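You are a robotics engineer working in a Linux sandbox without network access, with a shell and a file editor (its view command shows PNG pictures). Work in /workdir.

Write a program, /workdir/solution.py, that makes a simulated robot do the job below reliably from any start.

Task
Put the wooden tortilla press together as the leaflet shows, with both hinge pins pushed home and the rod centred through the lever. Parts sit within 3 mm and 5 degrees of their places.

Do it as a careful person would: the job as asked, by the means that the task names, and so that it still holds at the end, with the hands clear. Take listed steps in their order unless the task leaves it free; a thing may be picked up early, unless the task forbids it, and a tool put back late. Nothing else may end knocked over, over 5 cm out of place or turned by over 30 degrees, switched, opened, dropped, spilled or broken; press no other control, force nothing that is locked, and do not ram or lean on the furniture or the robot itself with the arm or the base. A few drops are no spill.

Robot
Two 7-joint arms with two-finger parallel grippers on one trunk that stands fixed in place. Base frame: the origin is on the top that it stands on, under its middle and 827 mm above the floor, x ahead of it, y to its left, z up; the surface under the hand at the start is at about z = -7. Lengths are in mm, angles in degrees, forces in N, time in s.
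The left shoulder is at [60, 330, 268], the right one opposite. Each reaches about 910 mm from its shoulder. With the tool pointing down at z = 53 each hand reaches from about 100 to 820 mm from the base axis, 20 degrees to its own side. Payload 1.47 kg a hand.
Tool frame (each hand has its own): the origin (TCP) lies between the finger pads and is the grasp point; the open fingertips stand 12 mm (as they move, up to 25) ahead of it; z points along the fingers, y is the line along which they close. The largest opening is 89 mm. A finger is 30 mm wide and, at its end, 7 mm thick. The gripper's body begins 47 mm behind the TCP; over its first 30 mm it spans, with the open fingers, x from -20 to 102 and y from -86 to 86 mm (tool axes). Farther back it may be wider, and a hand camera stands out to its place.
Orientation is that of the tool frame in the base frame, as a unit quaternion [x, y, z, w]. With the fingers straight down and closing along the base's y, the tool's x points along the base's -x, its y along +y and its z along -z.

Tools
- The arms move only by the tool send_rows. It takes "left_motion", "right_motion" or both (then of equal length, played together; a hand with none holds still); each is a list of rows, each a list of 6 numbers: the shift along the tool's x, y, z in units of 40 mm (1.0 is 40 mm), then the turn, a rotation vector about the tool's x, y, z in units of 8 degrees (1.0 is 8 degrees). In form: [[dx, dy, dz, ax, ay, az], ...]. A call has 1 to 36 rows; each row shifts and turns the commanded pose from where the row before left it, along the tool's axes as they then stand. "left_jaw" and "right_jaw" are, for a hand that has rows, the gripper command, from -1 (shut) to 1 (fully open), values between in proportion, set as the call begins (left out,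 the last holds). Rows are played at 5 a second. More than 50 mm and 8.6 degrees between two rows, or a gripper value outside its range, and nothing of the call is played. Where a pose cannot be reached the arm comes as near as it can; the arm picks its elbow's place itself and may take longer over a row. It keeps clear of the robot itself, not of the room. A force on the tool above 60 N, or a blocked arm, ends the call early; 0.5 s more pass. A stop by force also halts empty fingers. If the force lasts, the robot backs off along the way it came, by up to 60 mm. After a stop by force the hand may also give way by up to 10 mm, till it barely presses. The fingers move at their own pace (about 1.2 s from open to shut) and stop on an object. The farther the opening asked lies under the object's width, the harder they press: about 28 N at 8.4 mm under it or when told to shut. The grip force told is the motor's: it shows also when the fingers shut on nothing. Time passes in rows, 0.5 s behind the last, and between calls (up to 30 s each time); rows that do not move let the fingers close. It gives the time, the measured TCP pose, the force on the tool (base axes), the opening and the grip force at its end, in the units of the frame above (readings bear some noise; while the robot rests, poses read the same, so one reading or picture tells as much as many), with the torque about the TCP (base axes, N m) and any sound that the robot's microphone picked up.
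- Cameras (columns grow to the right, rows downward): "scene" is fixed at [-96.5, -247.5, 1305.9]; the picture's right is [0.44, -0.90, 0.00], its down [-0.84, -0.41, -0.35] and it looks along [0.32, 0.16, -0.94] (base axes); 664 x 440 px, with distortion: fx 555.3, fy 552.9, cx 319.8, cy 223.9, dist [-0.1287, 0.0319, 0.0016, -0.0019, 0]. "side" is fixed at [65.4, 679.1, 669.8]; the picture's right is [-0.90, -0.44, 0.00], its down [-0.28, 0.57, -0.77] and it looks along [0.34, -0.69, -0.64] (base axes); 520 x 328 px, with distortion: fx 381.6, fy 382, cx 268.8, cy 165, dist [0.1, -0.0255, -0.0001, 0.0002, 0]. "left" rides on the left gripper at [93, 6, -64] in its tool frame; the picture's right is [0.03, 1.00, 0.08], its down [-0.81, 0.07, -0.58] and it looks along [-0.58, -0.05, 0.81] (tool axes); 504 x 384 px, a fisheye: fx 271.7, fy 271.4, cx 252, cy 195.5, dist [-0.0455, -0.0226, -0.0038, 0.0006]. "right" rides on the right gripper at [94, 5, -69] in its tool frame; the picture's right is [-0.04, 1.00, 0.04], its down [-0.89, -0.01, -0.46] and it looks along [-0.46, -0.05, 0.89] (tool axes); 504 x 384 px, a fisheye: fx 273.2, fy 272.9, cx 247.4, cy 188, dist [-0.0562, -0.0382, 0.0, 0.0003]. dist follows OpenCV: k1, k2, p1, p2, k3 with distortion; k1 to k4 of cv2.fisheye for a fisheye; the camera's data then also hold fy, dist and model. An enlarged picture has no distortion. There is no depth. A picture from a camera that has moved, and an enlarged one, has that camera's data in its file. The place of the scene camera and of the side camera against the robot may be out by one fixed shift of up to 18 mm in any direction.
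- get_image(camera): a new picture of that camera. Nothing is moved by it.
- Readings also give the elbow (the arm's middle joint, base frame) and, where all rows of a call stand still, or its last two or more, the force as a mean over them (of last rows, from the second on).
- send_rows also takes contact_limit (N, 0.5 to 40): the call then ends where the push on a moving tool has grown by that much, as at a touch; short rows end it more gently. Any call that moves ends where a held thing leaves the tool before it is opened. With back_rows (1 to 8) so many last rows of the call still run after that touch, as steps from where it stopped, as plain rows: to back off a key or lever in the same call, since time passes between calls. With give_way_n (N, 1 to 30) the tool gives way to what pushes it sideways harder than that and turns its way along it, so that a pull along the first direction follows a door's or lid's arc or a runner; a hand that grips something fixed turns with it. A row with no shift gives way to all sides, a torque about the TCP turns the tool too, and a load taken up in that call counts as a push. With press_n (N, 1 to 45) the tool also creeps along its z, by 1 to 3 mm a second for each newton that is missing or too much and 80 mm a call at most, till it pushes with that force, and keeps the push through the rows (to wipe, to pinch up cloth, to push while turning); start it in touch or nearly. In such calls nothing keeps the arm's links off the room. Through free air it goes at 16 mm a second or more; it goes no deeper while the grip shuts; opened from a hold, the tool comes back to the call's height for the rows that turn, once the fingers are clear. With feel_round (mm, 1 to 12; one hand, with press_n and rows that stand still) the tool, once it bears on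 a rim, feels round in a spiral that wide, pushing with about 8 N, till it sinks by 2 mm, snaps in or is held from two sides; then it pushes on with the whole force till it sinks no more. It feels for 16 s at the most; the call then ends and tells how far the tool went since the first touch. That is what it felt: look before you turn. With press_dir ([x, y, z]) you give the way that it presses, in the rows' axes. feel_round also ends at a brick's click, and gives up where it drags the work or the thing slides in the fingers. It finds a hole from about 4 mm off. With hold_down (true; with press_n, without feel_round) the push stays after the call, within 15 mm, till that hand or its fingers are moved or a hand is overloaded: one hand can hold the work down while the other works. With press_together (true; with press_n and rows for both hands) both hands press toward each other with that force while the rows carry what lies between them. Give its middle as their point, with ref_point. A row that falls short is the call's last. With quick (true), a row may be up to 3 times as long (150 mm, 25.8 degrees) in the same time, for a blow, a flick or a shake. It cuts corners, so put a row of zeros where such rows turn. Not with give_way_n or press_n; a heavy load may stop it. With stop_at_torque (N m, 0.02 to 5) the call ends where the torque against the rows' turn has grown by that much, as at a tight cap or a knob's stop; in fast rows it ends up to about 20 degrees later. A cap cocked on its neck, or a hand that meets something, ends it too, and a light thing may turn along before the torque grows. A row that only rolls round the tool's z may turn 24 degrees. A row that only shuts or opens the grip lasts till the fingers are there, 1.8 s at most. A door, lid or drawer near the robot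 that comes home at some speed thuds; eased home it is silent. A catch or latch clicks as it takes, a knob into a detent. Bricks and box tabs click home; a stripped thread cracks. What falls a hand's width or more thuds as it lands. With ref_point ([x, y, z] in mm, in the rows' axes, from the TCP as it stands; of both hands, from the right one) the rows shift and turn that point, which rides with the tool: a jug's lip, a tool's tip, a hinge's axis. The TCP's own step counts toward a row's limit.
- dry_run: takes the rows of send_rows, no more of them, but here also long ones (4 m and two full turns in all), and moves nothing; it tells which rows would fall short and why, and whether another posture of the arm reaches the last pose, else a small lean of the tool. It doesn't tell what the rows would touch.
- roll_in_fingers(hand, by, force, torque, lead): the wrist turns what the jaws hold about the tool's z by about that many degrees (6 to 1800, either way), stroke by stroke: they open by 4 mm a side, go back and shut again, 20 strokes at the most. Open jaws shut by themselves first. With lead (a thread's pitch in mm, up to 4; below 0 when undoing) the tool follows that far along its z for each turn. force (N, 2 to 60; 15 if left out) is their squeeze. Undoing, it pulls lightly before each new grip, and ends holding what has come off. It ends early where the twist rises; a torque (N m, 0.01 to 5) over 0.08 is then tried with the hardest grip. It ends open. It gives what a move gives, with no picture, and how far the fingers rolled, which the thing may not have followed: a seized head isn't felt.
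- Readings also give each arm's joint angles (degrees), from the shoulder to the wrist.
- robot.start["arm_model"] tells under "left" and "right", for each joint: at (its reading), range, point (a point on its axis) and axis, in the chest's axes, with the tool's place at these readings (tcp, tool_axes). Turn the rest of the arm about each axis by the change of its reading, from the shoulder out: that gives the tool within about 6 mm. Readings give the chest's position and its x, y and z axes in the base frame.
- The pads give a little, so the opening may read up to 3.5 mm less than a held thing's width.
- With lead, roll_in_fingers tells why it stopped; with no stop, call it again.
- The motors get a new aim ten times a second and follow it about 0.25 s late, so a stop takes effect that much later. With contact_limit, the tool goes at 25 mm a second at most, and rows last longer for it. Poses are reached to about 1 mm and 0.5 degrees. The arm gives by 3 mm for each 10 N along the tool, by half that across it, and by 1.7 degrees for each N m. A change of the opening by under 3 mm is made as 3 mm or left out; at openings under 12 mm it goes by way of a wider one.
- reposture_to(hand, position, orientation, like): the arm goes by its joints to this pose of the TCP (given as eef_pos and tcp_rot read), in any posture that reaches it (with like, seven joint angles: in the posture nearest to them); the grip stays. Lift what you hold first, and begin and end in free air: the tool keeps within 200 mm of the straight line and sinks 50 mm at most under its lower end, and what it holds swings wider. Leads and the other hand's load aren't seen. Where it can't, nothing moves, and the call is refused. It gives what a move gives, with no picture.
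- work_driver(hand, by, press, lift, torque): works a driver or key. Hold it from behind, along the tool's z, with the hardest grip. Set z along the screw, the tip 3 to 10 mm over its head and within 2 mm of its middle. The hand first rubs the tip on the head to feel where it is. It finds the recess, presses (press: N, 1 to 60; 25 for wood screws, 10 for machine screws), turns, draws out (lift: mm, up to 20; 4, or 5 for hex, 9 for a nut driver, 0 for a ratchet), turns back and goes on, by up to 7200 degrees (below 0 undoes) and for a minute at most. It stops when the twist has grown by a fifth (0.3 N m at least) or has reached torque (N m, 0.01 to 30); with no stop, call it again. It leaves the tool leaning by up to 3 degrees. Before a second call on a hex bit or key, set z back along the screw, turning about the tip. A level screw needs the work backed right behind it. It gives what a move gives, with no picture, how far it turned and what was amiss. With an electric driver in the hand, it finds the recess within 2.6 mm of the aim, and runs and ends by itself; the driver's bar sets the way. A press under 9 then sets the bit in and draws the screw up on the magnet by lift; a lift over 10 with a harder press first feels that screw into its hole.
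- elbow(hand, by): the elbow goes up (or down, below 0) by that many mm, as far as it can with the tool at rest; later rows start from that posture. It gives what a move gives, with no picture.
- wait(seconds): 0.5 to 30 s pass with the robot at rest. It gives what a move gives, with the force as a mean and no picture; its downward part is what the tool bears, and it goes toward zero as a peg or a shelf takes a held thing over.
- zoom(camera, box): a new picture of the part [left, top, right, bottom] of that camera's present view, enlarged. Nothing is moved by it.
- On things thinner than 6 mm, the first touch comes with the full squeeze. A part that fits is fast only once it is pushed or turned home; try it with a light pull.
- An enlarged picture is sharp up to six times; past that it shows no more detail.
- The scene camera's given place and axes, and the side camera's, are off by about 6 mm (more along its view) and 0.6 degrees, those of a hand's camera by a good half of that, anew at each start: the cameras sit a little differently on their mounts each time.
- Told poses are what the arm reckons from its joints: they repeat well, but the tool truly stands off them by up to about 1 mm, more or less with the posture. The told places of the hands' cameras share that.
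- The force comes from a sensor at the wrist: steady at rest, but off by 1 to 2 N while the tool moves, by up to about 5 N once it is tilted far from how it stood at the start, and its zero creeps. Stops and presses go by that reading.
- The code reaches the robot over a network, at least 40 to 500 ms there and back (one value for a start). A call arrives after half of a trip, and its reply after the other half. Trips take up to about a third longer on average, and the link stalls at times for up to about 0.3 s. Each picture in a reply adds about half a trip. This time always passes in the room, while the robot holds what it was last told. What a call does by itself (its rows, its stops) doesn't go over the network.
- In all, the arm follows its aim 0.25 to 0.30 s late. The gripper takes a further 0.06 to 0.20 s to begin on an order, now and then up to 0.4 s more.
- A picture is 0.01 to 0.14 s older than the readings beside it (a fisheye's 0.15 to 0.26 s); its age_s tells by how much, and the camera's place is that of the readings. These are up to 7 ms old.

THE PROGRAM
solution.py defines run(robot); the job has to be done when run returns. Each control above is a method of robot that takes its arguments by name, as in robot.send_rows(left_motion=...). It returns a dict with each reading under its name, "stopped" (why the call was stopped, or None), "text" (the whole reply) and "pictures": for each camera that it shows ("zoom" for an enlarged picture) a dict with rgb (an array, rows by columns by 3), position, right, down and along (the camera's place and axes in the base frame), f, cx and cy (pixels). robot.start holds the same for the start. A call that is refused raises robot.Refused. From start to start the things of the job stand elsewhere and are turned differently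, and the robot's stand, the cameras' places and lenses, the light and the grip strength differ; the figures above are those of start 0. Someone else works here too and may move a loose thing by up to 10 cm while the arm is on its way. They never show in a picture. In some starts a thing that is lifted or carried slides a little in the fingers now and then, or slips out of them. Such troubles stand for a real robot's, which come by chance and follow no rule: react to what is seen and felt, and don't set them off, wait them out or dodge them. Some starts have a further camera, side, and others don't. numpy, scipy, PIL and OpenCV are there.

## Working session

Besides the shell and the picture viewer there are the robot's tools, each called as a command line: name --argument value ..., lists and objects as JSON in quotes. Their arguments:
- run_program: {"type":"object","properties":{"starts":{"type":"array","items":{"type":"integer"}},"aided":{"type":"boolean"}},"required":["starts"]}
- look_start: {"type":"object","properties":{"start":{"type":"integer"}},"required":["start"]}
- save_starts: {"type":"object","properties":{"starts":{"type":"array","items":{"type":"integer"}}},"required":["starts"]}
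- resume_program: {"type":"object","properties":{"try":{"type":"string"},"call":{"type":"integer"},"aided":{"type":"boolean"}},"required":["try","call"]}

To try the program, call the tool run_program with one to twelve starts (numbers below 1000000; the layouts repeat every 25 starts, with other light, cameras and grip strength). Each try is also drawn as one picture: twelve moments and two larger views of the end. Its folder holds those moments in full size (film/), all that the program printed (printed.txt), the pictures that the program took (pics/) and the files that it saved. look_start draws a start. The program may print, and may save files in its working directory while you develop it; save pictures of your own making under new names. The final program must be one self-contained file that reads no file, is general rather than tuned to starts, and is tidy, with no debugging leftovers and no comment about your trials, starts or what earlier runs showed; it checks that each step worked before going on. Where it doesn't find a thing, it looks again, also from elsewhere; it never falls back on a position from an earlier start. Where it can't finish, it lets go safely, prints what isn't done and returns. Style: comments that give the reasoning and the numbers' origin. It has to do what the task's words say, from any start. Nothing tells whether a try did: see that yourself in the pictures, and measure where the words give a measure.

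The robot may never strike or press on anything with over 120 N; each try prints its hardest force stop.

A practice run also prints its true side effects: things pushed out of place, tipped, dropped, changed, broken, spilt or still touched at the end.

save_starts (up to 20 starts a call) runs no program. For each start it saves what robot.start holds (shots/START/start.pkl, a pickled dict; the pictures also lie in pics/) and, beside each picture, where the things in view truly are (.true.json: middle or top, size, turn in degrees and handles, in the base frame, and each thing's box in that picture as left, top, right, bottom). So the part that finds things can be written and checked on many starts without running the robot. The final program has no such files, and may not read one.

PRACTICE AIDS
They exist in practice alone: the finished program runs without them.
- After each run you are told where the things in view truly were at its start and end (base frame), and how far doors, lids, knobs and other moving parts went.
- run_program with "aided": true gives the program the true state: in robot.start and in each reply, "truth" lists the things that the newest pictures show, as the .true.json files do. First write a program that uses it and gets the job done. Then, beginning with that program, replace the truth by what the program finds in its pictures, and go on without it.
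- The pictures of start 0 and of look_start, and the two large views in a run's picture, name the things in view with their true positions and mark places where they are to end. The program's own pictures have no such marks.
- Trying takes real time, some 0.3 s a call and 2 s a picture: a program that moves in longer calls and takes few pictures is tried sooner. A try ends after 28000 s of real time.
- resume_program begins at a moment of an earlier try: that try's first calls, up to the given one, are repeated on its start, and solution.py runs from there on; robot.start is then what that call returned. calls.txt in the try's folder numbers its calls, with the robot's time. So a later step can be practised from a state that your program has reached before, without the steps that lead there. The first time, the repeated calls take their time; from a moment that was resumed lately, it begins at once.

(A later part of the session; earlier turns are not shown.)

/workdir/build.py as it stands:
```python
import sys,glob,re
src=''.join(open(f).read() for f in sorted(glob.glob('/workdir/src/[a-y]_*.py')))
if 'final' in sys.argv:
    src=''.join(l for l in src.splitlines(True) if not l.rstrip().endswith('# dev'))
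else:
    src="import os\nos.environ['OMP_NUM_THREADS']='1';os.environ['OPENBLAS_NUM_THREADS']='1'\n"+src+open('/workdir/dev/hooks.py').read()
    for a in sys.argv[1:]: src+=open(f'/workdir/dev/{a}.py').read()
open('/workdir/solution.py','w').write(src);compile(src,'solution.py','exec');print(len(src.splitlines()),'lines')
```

```bash
cd /workdir && sed -n 1,330p src/h_job.py
```

```text
# ---------------------------------------------------------------------------
# The job
# ---------------------------------------------------------------------------

# Limits in mm sideways, mm in height (which is seen less well) and degrees; the task's are 3 mm and 5 degrees.
SEATED = np.array([1.7, 2.5, 3.5])  # for a part that has just been put in
IN_PLACE = np.array([2.4, 3, 4.5])  # later on, when the others have shifted it in its play
MOST_MOVES, MOST_SETBACKS = 24, 10  # for each step of the leaflet


def landmarks(things, near=None, within=np.inf):
    """Some points on things' edges as seen from above, and the radius of a ball round them."""
    T = things[0].T
    points = carry(T, Group(things).outline(carry(inv(T), T[:3, 3] + 500 * Z))[:, :3])
    if near is not None:
        points = points[np.linalg.norm(points - near, axis=1) < within]
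    points = points[::max(1, len(points) // 60)]
    return points, ball(points, 25)[1]


def seat_mouth(goal, part):
    """The point of a part at its goal, in its own frame, where it has to fit closely."""
    boxes = part.shape.boxes
    if part.kind == "plate":
        return boxes[1].mean(0)
    if part.kind == "lever":
        return np.array([0, boxes[0, 0, 1] + 13, 0])
    way = unit(goal.run)
    return way * (reach(part.shape, way) + 8) - goal.run


class Job:
    def __init__(self, robot):
        self.robot = robot
        self.hands = [Hand(robot, name) for name in HANDS]
        self.bench = Bench(self.hands)
        self.hand = self.hands[0]  # the one at work
        self.held = None  # the part in its fingers, with the pose at which it lay
        self.unseen = None  # a part that has been moved and not looked at since
        self.lost = True  # whether the bench has to be surveyed before the next move
        self.suspect = False  # whether the mounted parts have to be inspected before the next move
        self.moves, self.setbacks = Counter(), Counter()  # by the kind of part that was due
        self.surveyed = None  # where the base lay at the last survey
        self.asides = itertools.cycle((0, 35, -30))  # no survey repeats the places of the one before

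    # -- getting about ------------------------------------------------------

    def swing(self, hand, q):
        """Go to a posture; tells whether there was a way."""
        try:
            if np.abs(q - hand.q).max() > 12 or max(gap(hand.T, hand.arm.tool_at(q))) > 2:
                for posture in Route(self.bench, hand, q).postures():
                    hand.swing(posture)
        except NoWay:
            note("  NOWAY", hand.name, hand.q.round(), q.round(), traceback.format_exc()[-40:-1])  # dev
            return False
        return True

    def go_above(self, path, load, goal=None):
        """Swing to above the first pose of a path, in a posture that suits all of it and leaves the
        other hand room to help at the goal."""
        bench, hand, planner = self.bench, self.hand, Planner(self.bench, [])
        above = bench.aloft(hand, path[0], load)
        for postures, _ in itertools.islice(bench.postures(hand, [above] + path, bench.solids()), 4):
            if planner.bracing(hand, goal, postures) < np.inf and self.swing(hand, postures[0]) and hand.reaches(path):
                return postures
        hand.refused.append(above)
        raise NoWay("out of reach")

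    def rise(self, hand):
        above = self.bench.aloft(hand, hand.aim, hand.load)
        if above[2, 3] > hand.aim[2, 3] + 3:
            hand.glide(above)

    def lift(self):
        """Lift the load. Where there is room it goes aslant: away from the table's edge, lest it
        fall over that, and from the arms' columns, lest it brush them."""
        bench, hand = self.bench, self.hand
        beside = clearance(hand.solids(hand.aim, hand.width, hand.load), bench.trunk, 25)
        away = bench.inward(hand.aim[:3, 3]) + 3 * (25 - beside) * X
        things = np.concatenate([thing.solids() for thing in bench.things()])
        for slant in (away, 0.4 * away) if np.linalg.norm(away) > 20 else ():
            ends = [raised(hand.aim, 8), pose(at=slant) @ bench.aloft(hand, hand.aim, hand.load)]
            swept = np.concatenate([hand.solids(T, hand.width, hand.load) for T in np.linspace(*ends, 16)])
            if clearance(swept, things, 5) > 4 and clearance(swept, bench.trunk, 5) > min(4, beside - 1) \
                    and hand.reaches(ends):
                note("  slant", hand.load.kind, round(beside, 1), away, slant)  # dev
                hand.glide(ends[0])
                hand.glide(ends[1])
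                break
        self.rise(hand)

    def park(self, hand):
        self.rise(hand)
        return self.swing(hand, hand.parked)

    def use(self, hand):
        """Let one hand have the table to itself: the other waits out to its side."""
        other = self.bench.other(hand)
        if not self.park(other) and not (self.park(hand) and self.park(other)):  # it may be hemmed in
            raise NoWay("an arm cannot get out of the way")
        self.hand = hand

    # -- looking ------------------------------------------------------------

    def overview(self, hand, aside):
        """Views of a hand's half of the table from 400 mm, overlapping by two thirds. The far
        row is seen leaning outward and the near row inward, which keeps the arm within its reach."""
        self.use(hand)
        views = []
        for row, (x, tilt) in enumerate(((210, 8), (375, 0), (540, -12))):
            for y in (365, 255, 145, 45)[::(-1) ** row]:
                target = np.array([x + aside, hand.side * (y - aside), 0])
                T = turn(Y, tilt) @ turn(X, -8 * hand.side) @ turn(Z, 90 * hand.side) @ DOWN
                T[:3, 3] = target - T[:3, :3] @ (400 * turn(Y, -18)[:3, 2] + hand.mount[:3, 3])
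                postures, _ = self.bench.posture(hand, [T], self.bench.solids())
                if postures is not None and self.swing(hand, postures[0]):
                    hand.jaws(Hand.OPEN)
                    hand.rest()
                    if not hand.calibrated:
                        hand.calibrate()
                    views += hand.views(target, 225)
        return views

    def survey(self):
        """Find everything on the table anew; what is missing is looked for from other places too."""
        overviews = []
        for _ in range(2):
            aside = next(self.asides)
            overviews += [self.overview(hand, aside) for hand in (self.hand, self.bench.other(self.hand))]
            keep_survey(self, overviews)  # dev
            missing = Stocktaking(self.bench, overviews).run()
            note("SURVEY", len(overviews), "missing", missing)  # dev
            if not missing:
                break
        if set(missing) - set(KIT):
            raise Lost(f"the {missing[0]} is nowhere to be seen")
        self.lost, self.unseen, self.surveyed = False, None, self.bench.base.T

    def look(self, points, radius, liked, without):
        """Views of some points from two well-spaced places."""
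        hand, views = self.hand, []
        for _ in range(2):
            places = self.bench.viewpoints(hand, points, radius, liked, [view.T[:3, 3] for view in views],
                                           self.bench.things(without))
            if not any(self.swing(hand, q) for q in itertools.islice(places, 8)):
                raise Lost("no place to look from")
            hand.jaws(Hand.OPEN)
            hand.rest()
            views += hand.views(ball(points)[0], radius)
        return views

    def refit(self, part, views, doubt=3.0, guesses=(), seat=None):
        """Correct a part's pose from views, trying other `guesses` of it too. Heights are told poorly
        from above, so a part that fits about as well flat on the ground, or level with its `seat`,
        is taken to lie so."""
        others, length = self.bench.things([part]), np.ptp(part.shape.boxes, axis=(0, 1)).max()

        def attempt(T, doubt):
            return fit_firmly(part.shape, T, views,
                              freedom(T, pose(), (doubt, doubt, 0.7), np.array([20, 20, 60 * doubt]) / length),
                              freedom(T, pose(), doubt, 70 * doubt / length), others)

        found = max((attempt(T, doubt) for T in [part.T, *guesses]),  # a lever's bore, if on top, is plain to see
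                    key=lambda f: f.score - 0.04 * abs(f.T[2, 0]) * (part.kind == "lever"))
        flat = found.T if seat else self.bench.laid_flat(part, upright(part.kind, found.T))
        if max(gap(flat, nearest_form(part.kind, found.T, flat))) > 3.5:
            level = fit(part.shape, flat, views, freedom(flat, pose(), (doubt, doubt, 0.7), (0, 0, 2)), others)
            note("  flat", round(level.score, 2), offset(flat, level.T), "free", round(found.score, 2), offset(flat, found.T))  # dev
            found = level if level.score > found.score - 0.1 else found
        if part.kind in ROUND:
            found = crosswise(part.shape, found, views, others)
            slid = attempt(lengthwise(part.shape, found.T, views, others), 1.0 if part.kind == "rod" else 3.0)
            found = slid if part.kind == "rod" or slid.score > found.score else found
        if seat:
            T, play = self.bench.lodged(part.kind, found.T, seat), 0.6 * (part.kind == "rod")
            if part.kind in ROUND:
                T = self.bench.lodged(part.kind, lengthwise(part.shape, T, views, others), seat)
            level = fit(part.shape, T, views, freedom(T, T, (1.2, 1.2, play), (0, play, 70 / length + play)), others)
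            note("  level", round(level.score, 2), offset(T, level.T), "free", round(found.score, 2), offset(T, found.T))  # dev
            found = level if level.score > found.score - 0.1 else found
        note("refit", part.kind, len(views), round(found.score, 2), round(found.paint, 2), offset(part.T, found.T))  # dev
        show("refit", views, [part.at(found.T)], others)  # dev
        if not borne_out(found, FOUND):
            self.bench.doubted.append(part.at(part.T))
            raise Lost(f"the {part.kind} is not where it was")
        part.T = end_for_end(part.shape, found.T, views, others) if "post" in part.kind else upright(part.kind, found.T)

    def refit_press(self, views, about, doubt=3.0):
        """Correct the pose of the base, and all that is mounted on it, from views. As the parts
        shift in their play, the base alone has the last word where two views show it."""
        bench = self.bench

        def attempt(things, doubt):
            T = bench.base.T
            spread = freedom(T, pose(), (doubt, doubt, doubt / 2), (0, 0, doubt / 4))
            options = dict(others=bench.things(things), about=carry(inv(T), about), most=450)
            if len(views) > 1:
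                return fit(Group(things), T, views, spread, **options)
            level = freedom(T, pose(), (1.2, 1.2, 0.15), (0, 0, 0.3))  # one view hardly tells the height
            return fit_firmly(Group(things), T, views, level, spread, clearly=0.1, **options)

        found = attempt(bench.press, doubt)
        note("refit press", len(views), round(found.score, 2), offset(pose(bench.base.T[:3, :3], about), found.T @ inv(bench.base.T) @ pose(bench.base.T[:3, :3], about)))  # dev
        show("press", views, [t.at(found.T @ inv(bench.base.T) @ t.T) for t in bench.press], bench.things(bench.press))  # dev
        if found.score < FOUND - 0.1:
            raise Lost("the base is not where it was")
        bench.put_press(found.T)
        found = attempt([bench.base], 1.2)
        if len(views) > 1 and found.score > FOUND:
            note("  base alone", round(found.score, 2), offset(bench.base.T, found.T))  # dev
            bench.put_press(found.T)
        self.lost |= gap(self.surveyed, bench.base.T)[0] > 5  # the board and all on it may have slid along

    def glance(self, mouth):
        """With a load in hand, refit the press from the part of it that the camera sees nearest to a point."""
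        bench, hand = self.bench, self.hand
        eye, T = (hand.T @ hand.mount)[:3, 3], bench.base.T
        points = carry(T, Group(bench.press).outline(carry(inv(T), eye))[::8, :3])
        points = points[~hidden(points, eye, hand.in_sight(hand.T))]
        points = points[[hand.window(hand.T, point, 8)[1] > 0.99 for point in points]]
        distances = np.linalg.norm(points - mouth, axis=1)
        points = points[distances < distances.min(initial=np.inf) + 60]
        note("  glance", len(points))  # dev
        views = hand.views(*ball(points, 15)) if len(points) > 10 else []
        if views:
            self.refit_press(views, mouth, 2.0)

    def refit_load(self):
        """See how the part sits in the fingers, and tell whether that is still about as it was
        taken. The pads let it sag along their plane and swing about their middle."""
        hand, load = self.hand, self.hand.load
        hand.rest()
        points = carry(load.T, load.shape.outline(carry(inv(load.T), hand.mount[:3, 3]))[:, :3])
        parts = [part.at(inv(hand.T) @ part.T) for part in self.bench.press + self.bench.loose]
        if hidden(points, hand.mount[:3, 3], parts).mean() > 0.3:
            return True  # a tall post is in the way, so the look from higher up has to do
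        balls = [((45, 0, 25), 100), ((-50, 0, 10), 80)] if load.kind in FLAT else [ball(points, 14)]
        views = [view for middle, radius in balls for view in hand.views(carry(hand.T, middle), radius)]
        for view in views:
            view.T, view.near = hand.mount, [gripper_in_sight(pose(), hand.width + 1), *parts]
        pads, plumb = shift(z=15), turn(Y, np.degrees(np.arctan2(-hand.T[2, 0], -hand.T[2, 2])))
        shape = ByItsEnds(load.shape) if load.kind == "rod" else load.shape
        tight = ((0.7, 0.4, 0.3), (0.2, 0.2, 0.5)) if load.kind in ROUND else ((0.3, 0.2, 0.3), 0.2)

        def attempt(swing, sag):
            # One view tells distance poorly, so the pose from the grasp stands unless the part has slid.
            T = pose(at=sag * plumb[:3, 2]) @ pads @ turn(Y, swing) @ inv(pads) @ load.T
            return fit_firmly(shape, T, views, freedom(T, pose(), *tight, 0.7),
                              freedom(T, plumb, (0.7, 0.4, 3), (0.5, 0.8 if load.kind in ROUND else 3, 0.7), 0.7),
                              about=carry(inv(T), pads[:3, 3]), tolerance=0.4, most=400,
                              clearly=0.17 if "post" in load.kind else 0.07)  # a mortise passes for a tenon

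        found = attempt(0, 0)
        if found.score < FOUND + 0.15:
            found = max([found] + [attempt(swing, sag) for swing in range(-32, 33, 8) for sag in (2, 8)],
                        key=lambda f: f.score - np.sqrt(gap(f.T, load.T)[1]) / 35)  # one face fits at many tilts
        note("in hand", load.kind, round(found.score, 2), round(found.size, 3), offset(pads, found.T @ inv(load.T) @ pads))  # dev
        show("hand", views, [load.at(found.T)], [])  # dev
        steady = found.score > FOUND - 0.1 and gap(found.T, load.T)[1] < 10
        if found.score > FOUND - 0.1:
            load.T = found.T
        return steady

    def check(self, part):
        """See where a part has come to lie, and against the base if it was put into a seat."""
        bench, seat = self.bench, self.bench.seat_of(part)
        self.use(self.hand)
        points, radius = landmarks([part])
        views = self.look(points, max(radius, 80), self.hand.aim, [part])
        guesses = []
        if seat:
            self.refit_press(views, part.T[:3, 3])
            T = bench.lodged(part.kind, part.T, seat)
            guesses = [lengthwise(part.shape, T, views, bench.things([part])) if part.kind in ROUND else T]
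        self.refit(part, views, guesses=guesses, seat=seat)
        self.unseen = None
        note("SEEN", part.kind, seat and bench.misfit(part, seat))  # dev

    # -- handling -----------------------------------------------------------

    def confirm(self, move):
        """Views from near by which bear out that a part lies as its move was planned."""
        part, planned = move.part, move.part.T
        views = self.look(*landmarks([part]), part.T @ move.grasp.T, [part])
        twins = [turn(X, 180)] * ("post" in part.kind)
        if part.kind == "lever" and any(view.shows(carry(part.T, [seat_mouth(None, part)]))[0] for view in views):
            twins = [turn(Y, 90), turn(Y, -90)]  # its bore is in sight
        self.refit(part, views, guesses=[part.T @ twin for twin in twins])  # from far off they look alike
        if max(gap(nearest_form(part.kind, planned, part.T), part.T)) > 4:
            raise Trouble(f"the {part.kind} lies otherwise than thought")
        return views

    def take(self, move):
        bench, hand, part, grasp = self.bench, move.hand, move.part, move.grasp
        views = self.confirm(move)
        pick = part.T @ grasp.T
        hand.jaws(move.opening)
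        self.go_above([pick], part.at(inv(grasp.T)))
        above = hand.aim
        over = extent(part.solids())[1] + 12 - extent(placed(pick, finger_boxes(move.opening)))[0]
        hand.lower(backed(pick, over))
        hand.rest()
        last = hand.views(carry(pick, (0, 0, 15)), 55)
        self.refit(part, views + last, 1.0)
        if Evidence(part.shape, part.T, last, 5, bench.things([part])).score(0.9)[0] < FOUND / 2:
            raise Lost(f"the {part.kind} has been moved")
        pick = part.T @ grasp.T
        hand.refused.append(above)  # a grasp that fails from here on is not tried again
        hand.glide(backed(pick, over - 7))
        hand.lower(pick)
        hand.jaws(0)
        if not -4 < hand.width - grasp.width < 2:
            hand.jaws(move.opening)
            raise Lost(f"the fingers missed the {part.kind}")
        hand.refused.pop()
        # The pads centre the part between them; in their plane it stays where it was.
        hand.load = part.at(nudge(offset(hand.T, pick) * [1, 0, 1, 0, 1, 0]) @ inv(grasp.T))
        hand.load_width, self.held = hand.width, part
        bench.loose.remove(part)

    def let_go(self):
        hand, part = self.hand, self.held
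        part.T = upright(part.kind, hand.T @ hand.load.T)
        hand.load, self.unseen = None, part
        self.bench.loose.append(part)
        hand.jaws(hand.width + 10)
        hand.glide(backed(hand.aim, 35))
```

```bash
cd /workdir && sed -n 330,620p src/h_job.py
```

```text
        hand.glide(backed(hand.aim, 35))
        self.rise(hand)

    @contextlib.contextmanager
    def held_down(self, goal, postures):
        """A pin takes 6 to 20 N and the press slides at about 6, so meanwhile the other
        hand presses it down, giving way sideways so as not to drag it."""
        if goal.seat.kind != "pin":
            yield
            return
        helper = self.bench.other(self.hand)
        helper.jaws(0)
        for _, q, T in itertools.islice(Planner(self.bench, []).brace(self.hand, goal, postures), 8):
            if self.swing(helper, q) and helper.reaches([T]):
                break
        else:
            self.hand.refused.append(self.hand.arm.tool_at(postures[0]))
            raise NoWay("the other hand cannot hold the press")
        note("BRACE", helper.name, T[:3, 3], round(lean(T)))  # dev
        helper.lower(raised(T, 8))
        helper.press(-Z, 38, 17, give_way_n=2, hold_down=True)
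        try:
            if abs(helper.T[2, 3] - T[2, 3]) > 10:
                raise Lost("the other hand missed the press")
            yield
        finally:
            helper.press(-Z, 1, 10, give_way_n=2)
            self.use(self.hand)

    def insert(self, goal, feeling):
        """Move the load along the last stretch to its goal; tells whether it went in."""
        hand, kind = self.hand, self.held.kind
        way, length = unit(goal.run), np.linalg.norm(goal.run)
        start, mouth, inside, end = (goal.T @ pose(at=by * way) @ inv(hand.load.T)
                                     for by in (-length, 4 - length, 14 - length, 0 if kind == "rod" else 2))
        forward = goal.T[:3, :3] @ way

        def advance(aside):
            if kind == "pin":  # 7 mm in, or if it bears a light pull, it can be pushed on from behind
                if hand.drive(end, 22) < length - 15:
                    return True
                hand.glide(mouth, 5, contact_limit=4)
                return bool(hand.stopped)
            if kind == "rod":  # once through the post, so is the rod
                return hand.coax(end, 2.5) or (hand.T - start)[:3, 3] @ forward > 30
            for limit in (4, 8, 12):  # passing a chamfer may take more than the first
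                hand.glide(aside @ end, 8, contact_limit=limit)
                if (end - hand.T)[:3, 3] @ forward < 5.5:
                    return True
            return False

        # Plate and lever have a millimetre to spare on either side, no chamfer, and tilt in the fingers
        # from about 5 N on. So they touch lightly here and there till they pass.
        for by in (0, 1.3, -1.3, 2.6, -2.6) if kind in FLAT else (0,):
            aside = pose(at=by * goal.T[:3, 0])
            hand.glide(aside @ mouth)
            if kind in FLAT:
                hand.glide(aside @ inside, 3, contact_limit=2)
            if not hand.stopped and advance(aside):
                return True
            if feeling and "post" in kind:  # the other parts would be levered out of the fingers
                hand.press(forward, 8, 2, feel_round=5)
                if advance(pose(at=(hand.T - mouth)[:3, 3] * (1, 1, 0))):
                    return True
            hand.glide(aside @ mouth, 15)
        hand.glide(start, 15)
        return False

    def transfer(self, move):
        """Bring a part to its goal. A seat is looked at beforehand, while the hand is free to turn."""
        bench, hand, part, goal = self.bench, move.hand, move.part, move.goal
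        if not goal.seat:
            if not hand.load:
                self.take(move)
                self.lift()
            return self.set_down(goal)
        on_base, mouth = inv(bench.base.T) @ goal.T, carry(goal.T, seat_mouth(goal, part))
        views = self.look(*landmarks(bench.press, mouth, 110 if part.kind == "plate" else 60),
                          way_in(goal)[0] @ move.grasp.T, bench.press)
        self.refit_press(views, mouth)
        self.take(move)
        if bench.locked(part) or part.kind in FLAT and (bench.misfit(part, goal.seat) < (7, 2.5, 5)).all():  # a shove
            hand.glide(bench.base.T @ on_base @ inv(hand.load.T), 4, contact_limit=4)
            return self.let_go()
        self.lift()

        def aim(at_seat=True):
            if not self.refit_load():
                raise Trouble(f"the {part.kind} has turned in the fingers")
            if at_seat:
                self.glance(mouth)
            return goal._replace(T=bench.base.T @ on_base)

        postures = self.go_above([T @ inv(hand.load.T) for T in way_in(goal)], hand.load, goal)
        goal = aim()
        hand.lower(way_in(goal)[0] @ inv(hand.load.T))
        with self.held_down(goal, postures):
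            for feeling in (False, True):
                if self.insert(aim(part.kind != "plate"), feeling):  # the plate now hides its seat
                    return self.let_go()
            self.rise(hand)
            raise Trouble(f"the {part.kind} does not go in")

    def set_down(self, goal):
        """Lower the load till it bears. What stops it well above its place is no ground to leave it on."""
        hand = self.hand
        self.go_above([T @ inv(hand.load.T) for T in way_in(goal)], hand.load)
        above, steady = hand.aim, self.refit_load()
        T = goal.T @ inv(hand.load.T)
        hand.glide(self.bench.aloft(hand, T, hand.load))
        hand.glide(raised(T, 12), 25, contact_limit=6)
        if steady and hand.T[2, 3] > T[2, 3] + 25:
            hand.refused.append(above)
            raise Lost(f"something is in the {self.held.kind}'s way")
        hand.glide(raised(T, -4), 6, contact_limit=4)
        self.let_go()

    def push(self, move):
        """Push a part that is stuck in its bore on with the shut fingers; a pin, till its head bears."""
        hand, part, goal = self.hand, move.part, move.goal
        start, _, end = path = [T @ move.grasp.T for T in way_in(goal)]
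        forward = goal.T[:3, 0] * np.sign(goal.run[0])
        hand.jaws(0)
        with self.held_down(goal, self.go_above(path, part.at(inv(move.grasp.T)), goal)):
            self.unseen = part
            hand.glide(start, 20, contact_limit=3)
            if hand.stopped:
                raise Trouble(f"the fingers came down on the {part.kind}")
            if part.kind == "pin":
                home = hand.drive(pose(at=3 * forward) @ end, min(28 + 4 * self.setbacks["pin"], 44)) < 7
            else:  # the rod's end clings to the fingers, which lift it into line within 8 mm, lest it jam
                lined_up = pose(at=min(0, 15 - (end - start)[:3, 3] @ forward) * forward) @ end
                hand.glide(pose(at=6.5 * forward) @ start, 5, contact_limit=2)
                home = hand.coax(lined_up, 3) and (gap(lined_up, end)[0] < 0.5 or hand.coax(end, 3))
            part.T = pose(at=-max(0, (end - hand.T)[:3, 3] @ forward) * forward) @ goal.T
            hand.glide(pose(at=-6 * forward) @ hand.aim)
            self.rise(hand)
        if not home:
            raise Trouble(f"the {part.kind} sticks")

    def slide(self, move):
        """Draw a part along under the fingertips, which hold better than its ground does."""
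        hand, run = self.hand, move.goal.T[:3, :3] @ move.goal.run
        self.confirm(move)
        start = move.part.T @ move.grasp.T
        hand.jaws(move.grasp.width)
        self.go_above([start, pose(at=run) @ start], move.part.at(inv(move.grasp.T)))
        hand.refused.append(hand.aim)  # if the part stays where it is, another way is tried
        hand.lower(raised(start, 8))
        self.lost = True  # it may turn or roll on the way
        hand.glide(raised(start, -3), 6, contact_limit=2)
        hand.glide(raised(hand.aim, -2.5))  # the arm's give makes about 5 N of that
        hand.glide(pose(at=run) @ hand.aim, 12, contact_limit=10)
        self.rise(hand)

    # -- the leaflet's steps ------------------------------------------------

    def leniency(self, part):
        """A misfit that many moves do not mend is rather in the measurement."""
        return np.clip(0.25 * (self.moves[part.kind] - self.setbacks[part.kind] - 3 * KIT[part.kind]), 0, 1.5)

    def empty(self, seats):
        """The seats that are not filled yet. Loose parts found seated join the press."""
        bench = self.bench
        for part, seat in itertools.product(list(bench.loose), seats):
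            if part.kind == seat.kind and (bench.misfit(part, seat) < SEATED + self.leniency(part)).all():
                bench.loose.remove(part)
                bench.press.append(part)
        return [seat for seat in seats if not any(bench.engaged(part, seat) for part in bench.press)]

    def plan(self, seats, whim):
        """The next move. Nothing is put aside for a part that has not been seen from near by."""
        move = Planner(self.bench, seats, whim).next_move()
        if move.part.kind == seats[0].kind:
            return move
        for part in self.bench.loose:
            if part.kind == seats[0].kind:
                self.hand = self.hands[int(part.T[1, 3] < 0)]
                self.check(part)
        return Planner(self.bench, seats, whim).next_move()

    def make(self, move):
        note("MOVE", move.part.kind, move.hand.name, round(move.cost, 2), (move.part.T @ move.grasp.T)[:3, 3], "->", move.goal.T[:3, 3], bool(move.goal.seat), "lean", round(lean(move.part.T @ move.grasp.T)), round(lean(move.goal.T @ move.grasp.T)), move.grasp.T[:3, 3], move.grasp.T[:3, 0], move.opening)  # dev
        self.bench.detours[move.part.kind] += not move.goal.seat
        self.use(move.hand)
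        if move.grasp.pinch:
            self.transfer(move)
        elif move.goal.seat:
            self.push(move)
        else:
            self.slide(move)

    def inspect(self):
        """Measure every mounted part; what has left its place counts as loose again."""
        bench, views = self.bench, []
        self.use(self.hand)
        for y in (110, -110):
            points, radius = landmarks(bench.press, carry(bench.base.T, (0, y, 40)), 115)
            views += self.look(points, radius, self.hand.aim, bench.press)
        self.refit_press(views, bench.base.T[:3, 3])
        for part in bench.press[1:]:
            seat = bench.seat_of(part)
            bench.press.remove(part)  # if it is not found, the survey will look for it
            self.refit(part, views, 1.5, seat=seat)
            note("SEEN finally", part.kind, bench.misfit(part, seat))  # dev
            in_place = (bench.misfit(part, seat) < IN_PLACE + self.leniency(part)).all()
            (bench.press if in_place else bench.loose).append(part)
        self.suspect = False

    def work(self):
        """Move by move through the leaflet, starting afresh from what the cameras show after each setback."""
        due = "base"
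        while self.moves[due] <= MOST_MOVES:
            try:
                for hand in self.hands:
                    hand.rest()
                    self.rise(hand)
                whim = 0.5 * max(0, self.setbacks[due] - 1)
                if self.hand.load:  # it would be in the camera's way
                    self.make(Planner(self.bench, [], whim).put_back(self.hand, self.held))
                if self.lost:
                    self.survey()
                if self.unseen:
                    self.check(self.unseen)
                self.suspect |= not self.undone()
                if self.suspect:
                    self.inspect()
                if not self.undone():
                    return
                if self.lost:
                    continue
                seats, *_ = self.undone().values()
                whim, due = whim * (seats[0].kind == due), seats[0].kind
                self.moves[due] += 1
                self.make(self.plan(seats, whim))
            except Trouble as trouble:
                note("TROUBLE", repr(trouble))  # dev
                self.setbacks[due] += 1
                self.lost |= isinstance(trouble, Lost)
                self.suspect = self.setbacks[due] % 3 == 0
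                if self.setbacks[due] > MOST_SETBACKS:
                    raise
        raise Trouble(f"the {due} does not get to its place")

    def withdraw(self):
        """Leave with empty hands, clear of the work. A load for which no place can be
        planned is lowered where it is, till it bears."""
        hand = self.hand
        with contextlib.suppress(Trouble):
            if hand.load:
                self.rise(hand)
                self.set_down(Planner(self.bench, []).put_back(hand, self.held).goal)
        with contextlib.suppress(Trouble):
            if hand.load:
                lowest = extent(hand.solids(hand.aim, hand.width, hand.load))[0]
                hand.glide(raised(hand.aim, self.bench.table - lowest - 3), 25, contact_limit=4)
                self.let_go()
        for hand in (self.hand, self.bench.other(self.hand)):
            with contextlib.suppress(Trouble):
                self.park(hand)

    def undone(self):
        """The steps that are not done, each with its empty seats."""
        steps = leaflet_steps(self.bench.scale)
        return {step: empty for step, seats in steps.items() if (empty := self.empty(seats))}


def run(robot):
    job = Job(robot)
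    try:
        try:
            job.work()
        finally:
            job.withdraw()
    except (Trouble, robot.Refused) as trouble:
        print("Gave up:", trouble)
        print("Not done:", "; ".join(job.undone()) or "the last check of the finished press")
    note("DONE", list(job.undone()))  # dev
```

```bash
cd /workdir && rm -rf /tmp/src_042 && cp -r src /tmp/src_042 && python build.py final && grep -nE "note\(|show\(|keep_survey|traceback|open\(|pickle|\.why|\.reply\b|print\(" solution.py; python -m pyflakes solution.py 2>&1 | head; awk 'length>120' solution.py | wc -l; grep -niE "start [0-9]|trial|earlier run|tried|practice" solution.py; free -m
```

```text
2528 lines
2527:        print("Gave up:", trouble)
2528:        print("Not done:", "; ".join(job.undone()) or "the last check of the finished press")
python3.13: No module named pyflakes
0
433:    SWIVELS = np.arange(-75.0, 76.0, 15.0)  # tried values of joint 3, the spare freedom
1704:        self.step, self.dearest = 15, 14  # degrees between the leans tried, and the highest cost accepted
1863:        for tried, T in enumerate(self.stages(part) if lifting < bound - 4 else []):
1869:            if best and best.cost - lifting < 5 + tried / 4:  # the longer the search, the less choosy
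2237:        hand.refused.append(above)  # a grasp that fails from here on is not tried again
2402:        hand.refused.append(hand.aim)  # if the part stays where it is, another way is tried
               total        used        free      shared  buff/cache   available
Mem:            3984         445        3166          13         668        3539
Swap:              0           0           0
```

```bash
cd /workdir && sed -n 1,345p src/g_plan.py
```

```text
# ---------------------------------------------------------------------------
# Where parts belong, and how to hold them
# ---------------------------------------------------------------------------

class Seat:
    """A part's place in the base's frame; it goes in along its own axis `way`, by `depth` mm."""

    def __init__(self, kind, T, way, depth):
        self.kind, self.T, self.way, self.depth = kind, T, way, depth


Grasp = namedtuple("Grasp", "T width cost pinch")  # the tool in the part's frame; what is not pinched is pushed
Goal = namedtuple("Goal", "T run seat")  # where a part is left, and its last stretch in its own frame
Move = namedtuple("Move", "cost hand part grasp opening goal")

STEEPEST = 62  # picking with more of a lean, the cable box would touch the table
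HEADROOM = 135  # the finished press stands 114 mm above the table


def leaflet_steps(s):
    """The leaflet's steps 2 to 7 (step 1 is the base, which lies ready)."""
    def pair(kind, x, y, z, way, depth):
        return [Seat(kind, shift(side * x * s, y * s, z * s) @ turn(Z, 90 + 90 * side), way, depth * s)
                for side in (-1, 1)]

    def single(kind, y, z, way, depth):
        return pair(kind, 0, y, z, way, depth)[:1]

    return {"short posts in the wide-set mortises": pair("short post", 68, 110.5, 21, -Z, 18),
            "plate between the short posts": single("plate", 20.1, 38, -Z, 30),
            "hinge pins pushed home": pair("pin", 64.5, 110.5, 28.3, X, 48),
            "tall posts in the close-set mortises": pair("tall post", 22.75, -112, 43, -Z, 18),
            "lever between the tall posts": single("lever", -1.8, 72, -Z, 28),
            "rod centred through the lever": single("rod", -112, 72.2, X, 79.8)}


def symmetries(kind):
    """Turns of a part that leave it looking the same."""
    flips = (0,) if kind in ("base", "plate", "lever", "pin") else (0, 180)
    rolls = range(-60, 61, 15) if kind in ROUND else (0,)
    return [turn(Z, flip) @ turn(X, roll) for flip in flips for roll in rolls]


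def nearest_form(kind, wanted, T):
    """Of the poses that look the same as `wanted`, the one nearest to T."""
    best = max((wanted @ S for S in symmetries(kind)), key=lambda P: np.trace(P[:3, :3].T @ T[:3, :3]))
    return best @ turn(X, offset(best, T)[3]) if kind in ROUND else best


def droop(kind, out):
    """By how many degrees a part hangs down in its bore when it is so far out of its seat. The rod
    tips once its middle is outside the post, which begins at 33 mm, as far as its play allows."""
    return np.clip((abs(out) - 34) / 4, 0, 4) * np.sign(out) * (kind == "rod")


def reach(shape, way):
    """How far a shape reaches from its origin along one of its own directions."""
    return extent(placed(pose(), shape.boxes), way)[1]


def corners(shape, margin):
    """The corners of a box round a shape."""
    return np.array(list(itertools.product(*zip(shape.boxes.min((0, 1)) - margin, shape.boxes.max((0, 1)) + margin))))


def nearest_rest(part):
    """The resting pose with the same side up as a part has."""
    return max(resting_poses(part.kind, part.shape, every=True), key=lambda T: T[2, :3] @ part.T[2, :3])


def holds(part):
    """Where a part can be pinched: the box between the pads, the spot aimed at, a cost, and
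    planes (normal, least distance) that the fingertips must not cross."""
    boxes, up = part.shape.boxes, part.T[2, :3]
    face = boxes[2 * (part.kind == "plate")]
    floor = -reach(part.shape, -up)

    def line(cylinder):
        """A cylinder touches the pads along a line, which has to lie 2.5 mm inside them."""
        return box((cylinder[0, 0] + 3, cylinder[1, 0]), cylinder[1, 1], 2.5)

    if part.kind == "pin":
        # Best with the pads short of the head's inner face: then it goes home in one push.
        neck, (rest,) = face[1, 0], resting_poses("pin", part.shape)
        ground = rest[2, :3], 1.5 - rest[2, 3]
        return [(line(face), (neck - 12, 0, 3.5), 0, [ground, (-X, 1.5 - neck)]),
                (line(face), (neck - 2, 0, 6), 0.5, [ground]),
                *[(line(boxes[1]), (neck + x, 0, 6), 1, [ground, (X, neck + 3)]) for x in (12, 28)]]
    if part.kind == "rod":
        # Off the middle, so that more of it goes in, yet between its cradles; else it lies flat.
        return [(line(face), (side * x, 0, 4), cost, [(up, floor + lowest)]) for side in (-1, 1)
                for x, cost, lowest in ((4, 0, -6), (7, 0, -6), (5, 2, 1), (22, 7, 1))]
    limits = [(up, floor + 2.5), (Z, face[0, 2] + 3)]
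    if part.kind == "plate":
        return [(face, face.mean(0), 0, limits)]
    if part.kind == "lever":
        return [(face, (0, y, 0), abs(y) / 25, limits) for y in range(-76, 77, 19)]
    if up[2] < -0.7:  # a post on its head is laid on one of its sides next
        return [(face, (0, 0, 6), 0, [limits[0]] + [(side, 1 - reach(part.shape, side)) for side in (X, -X, Y, -Y)])]
    top = face[1, 2] - 12
    return [(face, (0, 0, z), (top - z) / 100, limits) for z in np.arange(top, face[0, 2] + 15, -22)]


def grasps(part, step):
    """Ways to pinch a part as it lies, with the tool leaning by multiples of `step` degrees."""
    yaws = (0, 90, 180, 270) if "post" in part.kind else (90, 270) if part.kind == "lever" else (0, 180)
    pin = part.kind == "pin"  # its push takes nearly all the friction that the pads have
    rolls = [turn(X, by) for by in np.arange(-30, 31, 7.5 if pin else step) if part.kind in ROUND or not by]
    rolls += [turn(Y, 90)] * (part.kind == "lever")
    for (face, spot, cost, limits), yaw, roll, pitch in itertools.product(holds(part), yaws, rolls,
                                                                          np.arange(-180, 180, step)):
        G = roll @ turn(Z, yaw) @ DOWN @ turn(Y, pitch)
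        if lean(part.T @ G) > STEEPEST:
            continue
        across = np.abs(G[:3, 1]).argmax()
        width = face[1, across] - face[0, across]
        x, y, z = G[:3, :3].T
        tip = spot + 11 * z - ((spot - face.mean(0)) @ y) * y
        for normal, least in 3 * limits:
            short = least - (tip @ normal - 15.3 * abs(x @ normal) - (width / 2 + 12) * abs(y @ normal))
            way = unit(normal - (normal @ y) * y)
            tip = tip + way * max(short, 0) / max(way @ normal, 0.1)
        G[:3, 3] = tip - fingertip(width) * z
        touching = np.stack(np.meshgrid(*(face[:, i].mean() if i == across else np.linspace(*face[:, i], 40)
                                          for i in range(3))), -1)
        on_pad = (np.abs((touching - tip) @ x) < 15) & (np.abs((touching - tip) @ z + 19.5) < 19.5)
        share = on_pad.mean() * np.diff(face, axis=0).prod() / width / (70 if part.kind in ROUND else 600)  # mm²
        if share > 0.3:
            # A pin that slides back under its push should slide into the pads, not out at their tips.
            yield Grasp(G, width, cost + (2 + 5 * pin) * max(0, 1 - share) + 4 * pin * max(0, -z[0]), True)
    if pin:  # with no room beside it, it is taken by its ends, the pads' lowest corner 1 mm off the ground
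        (rest,), length = resting_poses("pin", part.shape), 2 * reach(part.shape, X)
        for yaw, side, pitch in itertools.product((90, 270), (-1, 1), np.arange(0, STEEPEST, step)):
            G = inv(rest) @ shift(z=4) @ turn(Z, yaw) @ DOWN @ turn(Y, side * pitch)
            yield Grasp(G @ shift(12 * side, 0, 3 - fingertip(length)), length, 5, True)


def pushes(part, way):
    """Ways to set the side of the shut fingers, 7 mm above their tips, behind a round part."""
    for yaw, roll, pitch in itertools.product((0, 180), range(-30, 31, 15), range(-30, 31, 15)):
        G = turn(X, roll) @ turn(Z, yaw) @ DOWN @ turn(Y, pitch)
        G[:3, 3] = -way * (reach(part.shape, -way) + 14.8 / np.cos(np.radians(pitch))) - (fingertip(0) - 7) * G[:3, 2]
        yield Grasp(G, 0, (pitch / 25) ** 2, False)


def tips_on(T):
    """The tool pose, turned as T is, at which the shut fingertips rest on T's origin from above."""
    lowest = np.clip(-20 * T[2, :2], -1, 1) * (13, 7)  # the corner that touches
    return T @ shift(*-lowest, -fingertip(0))


def slides(part):
    """Ways to set the fingertips on a part's top: shut or, better for a round one that rolls away, astride."""
    if part.kind in ROUND:
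        head = part.shape.boxes[0]
        width, height = 1.29 * head[1, 1], 0.77 * head[1, 1]  # the pads' edges touch it 40 degrees to either side
        for yaw, roll, pitch in itertools.product((0, 180), range(-20, 21, 4), range(-40, 41, 10)):
            G = pose(at=head.mean(0)) @ turn(X, roll) @ shift(z=height) @ turn(Z, yaw) @ DOWN @ turn(Y, pitch)
            yield Grasp(G @ shift(13 * np.sign(pitch), 0, -fingertip(width)), width, abs(pitch) / 20, False)
    body = part.solids()[:1]
    top = shift(*body[0, 0, :2], extent(body)[1])
    for yaw, tilt in itertools.product(range(0, 360, 45), [pose()] + [turn(axis, 20) for axis in (X, -X, Y, -Y)]):
        yield Grasp(inv(part.T) @ tips_on(top @ tilt @ turn(Z, yaw) @ DOWN), 0, 8 * (part.kind in ROUND), False)


def way_in(goal):
    """A part's poses from the start of its run to where it is left."""
    return [goal.T @ pose(at=-share * goal.run) for share in (1, 0.5, 0)]


# ---------------------------------------------------------------------------
# Free space: postures, routes and viewpoints
# ---------------------------------------------------------------------------

def between_arms(first, second):
    """What is left between two arms' bulks beyond the robot's own margin of about 20 mm, up to 15 mm."""
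    (balls, solids), (other_balls, other_solids) = first, second
    return min((cdist(balls[:, :3], other_balls[:, :3]) - balls[:, 3:] - other_balls[:, 3]).min(),
               from_balls(solids, other_balls) - 4, from_balls(other_solids, balls) - 4,
               clearance(solids, other_solids, 35) - 20)


class Bench:
    """What is known of the table and the things on it, and the room that they leave."""

    def __init__(self, hands):
        self.hands = hands
        self.table, self.scale, self.shapes = -7.0, 1.0, make_shapes(1.0)
        self.fixed, self.press, self.loose = [], [], []  # press: the base, then what is mounted
        self.at_first = [], []  # the views of the first survey, and the things that they showed
        self.detours = Counter()  # the moves, by kind of part, that did not lead to a seat
        self.doubted = []  # parts that a close look did not find, or that lay where no hand gets
        # The robot's own mast, and the round columns of its arms on their mounting plates.
        self.trunk = placed(pose(), np.array([box(32, 32, (0, 900)), box(62, 62, (0, 40))] + [
            box(x, y, (-30, top)) + (*hand.shoulder[:2], 0) for hand in hands
            for x, y, top in ((72, 42, 330), (42, 72, 330), (81, 66, 1))]))
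        self.parked = {self.other(hand): hand.bulk(hand.parked) for hand in hands}

    @property
    def base(self):
        return self.press[0]

    def other(self, hand):
        return self.hands[hand is self.hands[0]]

    def things(self, without=()):
        return [t for t in self.fixed + self.press + self.loose if t not in without]

    def solids(self, without=()):
        table = placed(shift(z=self.table), np.array([box((-100, 1100), 500, (-40, 0))]))
        return np.concatenate([table, self.trunk] + [t.solids() for t in self.things(without)])

    def put_press(self, T):
        change = T @ inv(self.base.T)
        for thing in self.press:
            thing.T = change @ thing.T

    def seats(self):
        return [seat for seats in leaflet_steps(self.scale).values() for seat in seats]

    def from_seat(self, part, seat):
        return offset(nearest_form(part.kind, self.base.T @ seat.T, part.T), part.T)

    def misfit(self, part, seat):
        """How far a part is from a seat: sideways, in height, and in degrees."""
        step = self.from_seat(part, seat)
        return np.array([np.linalg.norm(step[:2]), abs(step[2]), np.linalg.norm(step[3:])])

    def engaged(self, part, seat):
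        """Whether a part is somewhere on its way into a seat."""
        if part.kind != seat.kind:
            return False
        step = self.from_seat(part, seat)
        # A pin that sticks far out tilts its post and hangs down, so it is judged near its tip.
        ahead, aside, tilt = (20, 7, 25) if part.kind == "pin" else (0, 9, 15)
        beyond = 15 if part.kind in ROUND else -2  # nothing but the bore could hold a part up there
        return abs(step[:3] @ seat.way) < seat.depth + beyond and np.linalg.norm(step[3:]) < tilt \
            and np.linalg.norm(np.cross(carry(nudge(step), ahead * seat.way), seat.way)) < aside

    def seat_of(self, part):
        return next((seat for seat in self.seats() if self.engaged(part, seat)), None)

    def locked(self, part):
        """Whether lifting a part would take others along, as it is in a bore or has something in its own."""
        return any(t.kind in ROUND and self.seat_of(t) and clearance(t.solids(), part.solids()) < -2
                   for t in self.things())

    def lodged(self, kind, T, seat):
        """The pose in which a part that is at about T would rest in a seat; a round one may stick out."""
        home = nearest_form(kind, self.base.T @ seat.T, upright(kind, T))
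        out = offset(home, T)[0] * (kind in ROUND)
        mouth = np.sign(out) * 33 * self.scale
        return home @ shift(mouth) @ turn(Y, droop(kind, out / self.scale)) @ shift(out - mouth)

    def ground(self, points, without):
        """The height of the level top under each of some points: the table, the board, the base or the plate."""
        heights = np.full(len(points), self.table)
        for thing in self.things(without):
            if thing.kind in ("board", "base", "plate"):
                top = thing.shape.boxes[0, 1, 2]
                feet = carry(inv(thing.T), points) * (1, 1, 0) + (0, 0, top - 1)
                over = box_distance(feet, thing.shape.boxes) <= 0
                heights[over] = np.maximum(heights[over], thing.T[2, 3] + top)
        return heights

    def laid_flat(self, part, T):
        """The pose in which a part that is at about T would lie on level ground; T itself where there is none."""
        rest = nearest_rest(part.at(T))
        spin = T @ inv(rest)
        yaw = np.degrees(np.arctan2(spin[1, 0] - spin[0, 1], spin[0, 0] + spin[1, 1]))
        flat = shift(*T[:2, 3]) @ turn(Z, yaw) @ rest
        heights = self.ground(carry(flat, corners(part.shape, -3)), [part])
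        room = clearance(part.at(raised(flat, heights[0] + 2)).solids(), self.solids([part]))
        return raised(flat, heights[0]) if np.ptp(heights) < 1 and room > -1.5 else T

    def aloft(self, hand, T, load=None):
        """The pose straight above T at which the hand and its load pass over everything."""
        return raised(T, self.table + HEADROOM - extent(hand.solids(T, 30, load))[0])

    def inward(self, point):
        """The shortest way from a point to over the board's middle part. The table ends with the board."""
        board, = [t for t in self.fixed if t.kind == "board"]
        along = carry(inv(board.T), point)[0]
        return (np.clip(along, -270, 270) - along) * board.T[:3, 0]

    def postures(self, hand, path, obstacles):
        """The series of postures for a path of tool poses that leave the arm room, each with its cost."""
        if any(max(gap(path[0], T)) < 5 for T in hand.refused):
            return
        for postures, cost in hand.arm.solve(path, hand.q):
            if min(clearance(hand.forearm(q), obstacles) for q in postures) > 3:
                room = between_arms(hand.bulk(postures), self.parked[hand])
                if room > -10:  # the robot mostly allows that much less than is reckoned here
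                    yield postures, cost + (max(0, 4 - room) / 5) ** 2

    def posture(self, hand, path, obstacles):
        return next(self.postures(hand, path, obstacles), (None, np.inf))

    def viewpoints(self, hand, points, radius, liked, eyes, others):
        """Postures, with the tool near the `liked` pose, from which the camera sees most of the points,
        and sees them from another side than the earlier `eyes` did; the best first."""
        target, _ = ball(points)
        heading = np.degrees(np.arctan2(-liked[0, 1], liked[1, 1]))
        stances = [liked] + [turn(Z, heading + yaw) @ DOWN @ tilt for yaw in (0, -45, 45, -90, 90, 180)
                             for tilt in (pose(), turn(Y, 20), turn(X, 20), turn(X, -20))]
        options = [self.aloft(hand, liked)]
        for stance, u, v in itertools.product(stances, (-0.35, 0, 0.35), (-0.45, -0.15, 0.15)):
            T = self.aloft(hand, stance)
            camera = T @ hand.mount
            ray = camera[:3, :3] @ unit(np.array([u, v, 1]))
            if ray[2] < -0.5:
                distance = max((target[2] - camera[2, 3]) / ray[2], radius / 0.55)
                options.append(pose(at=target - distance * ray - camera[:3, 3]) @ T)

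        # A long thing shows its height only to eyes that lie apart across it.
        _, (long, wide, _), (axis, _, _) = np.linalg.svd((points - points.mean(0)) * (1, 1, 0), full_matrices=False)
        across = np.eye(3) - (1 - np.sqrt(wide / long)) * np.outer(axis, axis)

        def merit(T):
            eye = (T @ hand.mount)[:3, 3]
            seen = 1 - hidden(points, eye, [gripper_in_sight(T, Hand.OPEN), *others]).mean()
            seen *= hand.window(T, target, radius)[1]
            apart = min([35] + [angle(across @ (eye - target), across @ (e - target)) for e in eyes]) / 35
            (distance, twist), slant = gap(liked, T), max(0, angle(eye - target, Z) - 30)
            return seen * (1 + 2 * apart) - (slant / 25) ** 2 - distance / 1500 - twist / 250

        obstacles = self.solids()
        for T in sorted(options, key=merit, reverse=True):
            if clearance(hand.solids(T, Hand.OPEN), obstacles, 16) > 15:
                postures, cost = self.posture(hand, [T], obstacles)
                if cost < 4 and between_arms(hand.bulk(postures, Hand.OPEN), self.parked[hand]) > 5:
                    yield postures[0]


class Route:
    """Finds the postures to pass so that an arm's swing meets nothing."""

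    STEPS = np.array([4, 4, 4, 4, 7, 7, 12])  # degrees of each joint that move the hand by about 40 mm
    random = np.random.default_rng(0)

    def __init__(self, bench, hand, end):
        other = bench.other(hand)
        self.bench, self.hand, self.end = bench, hand, end
```

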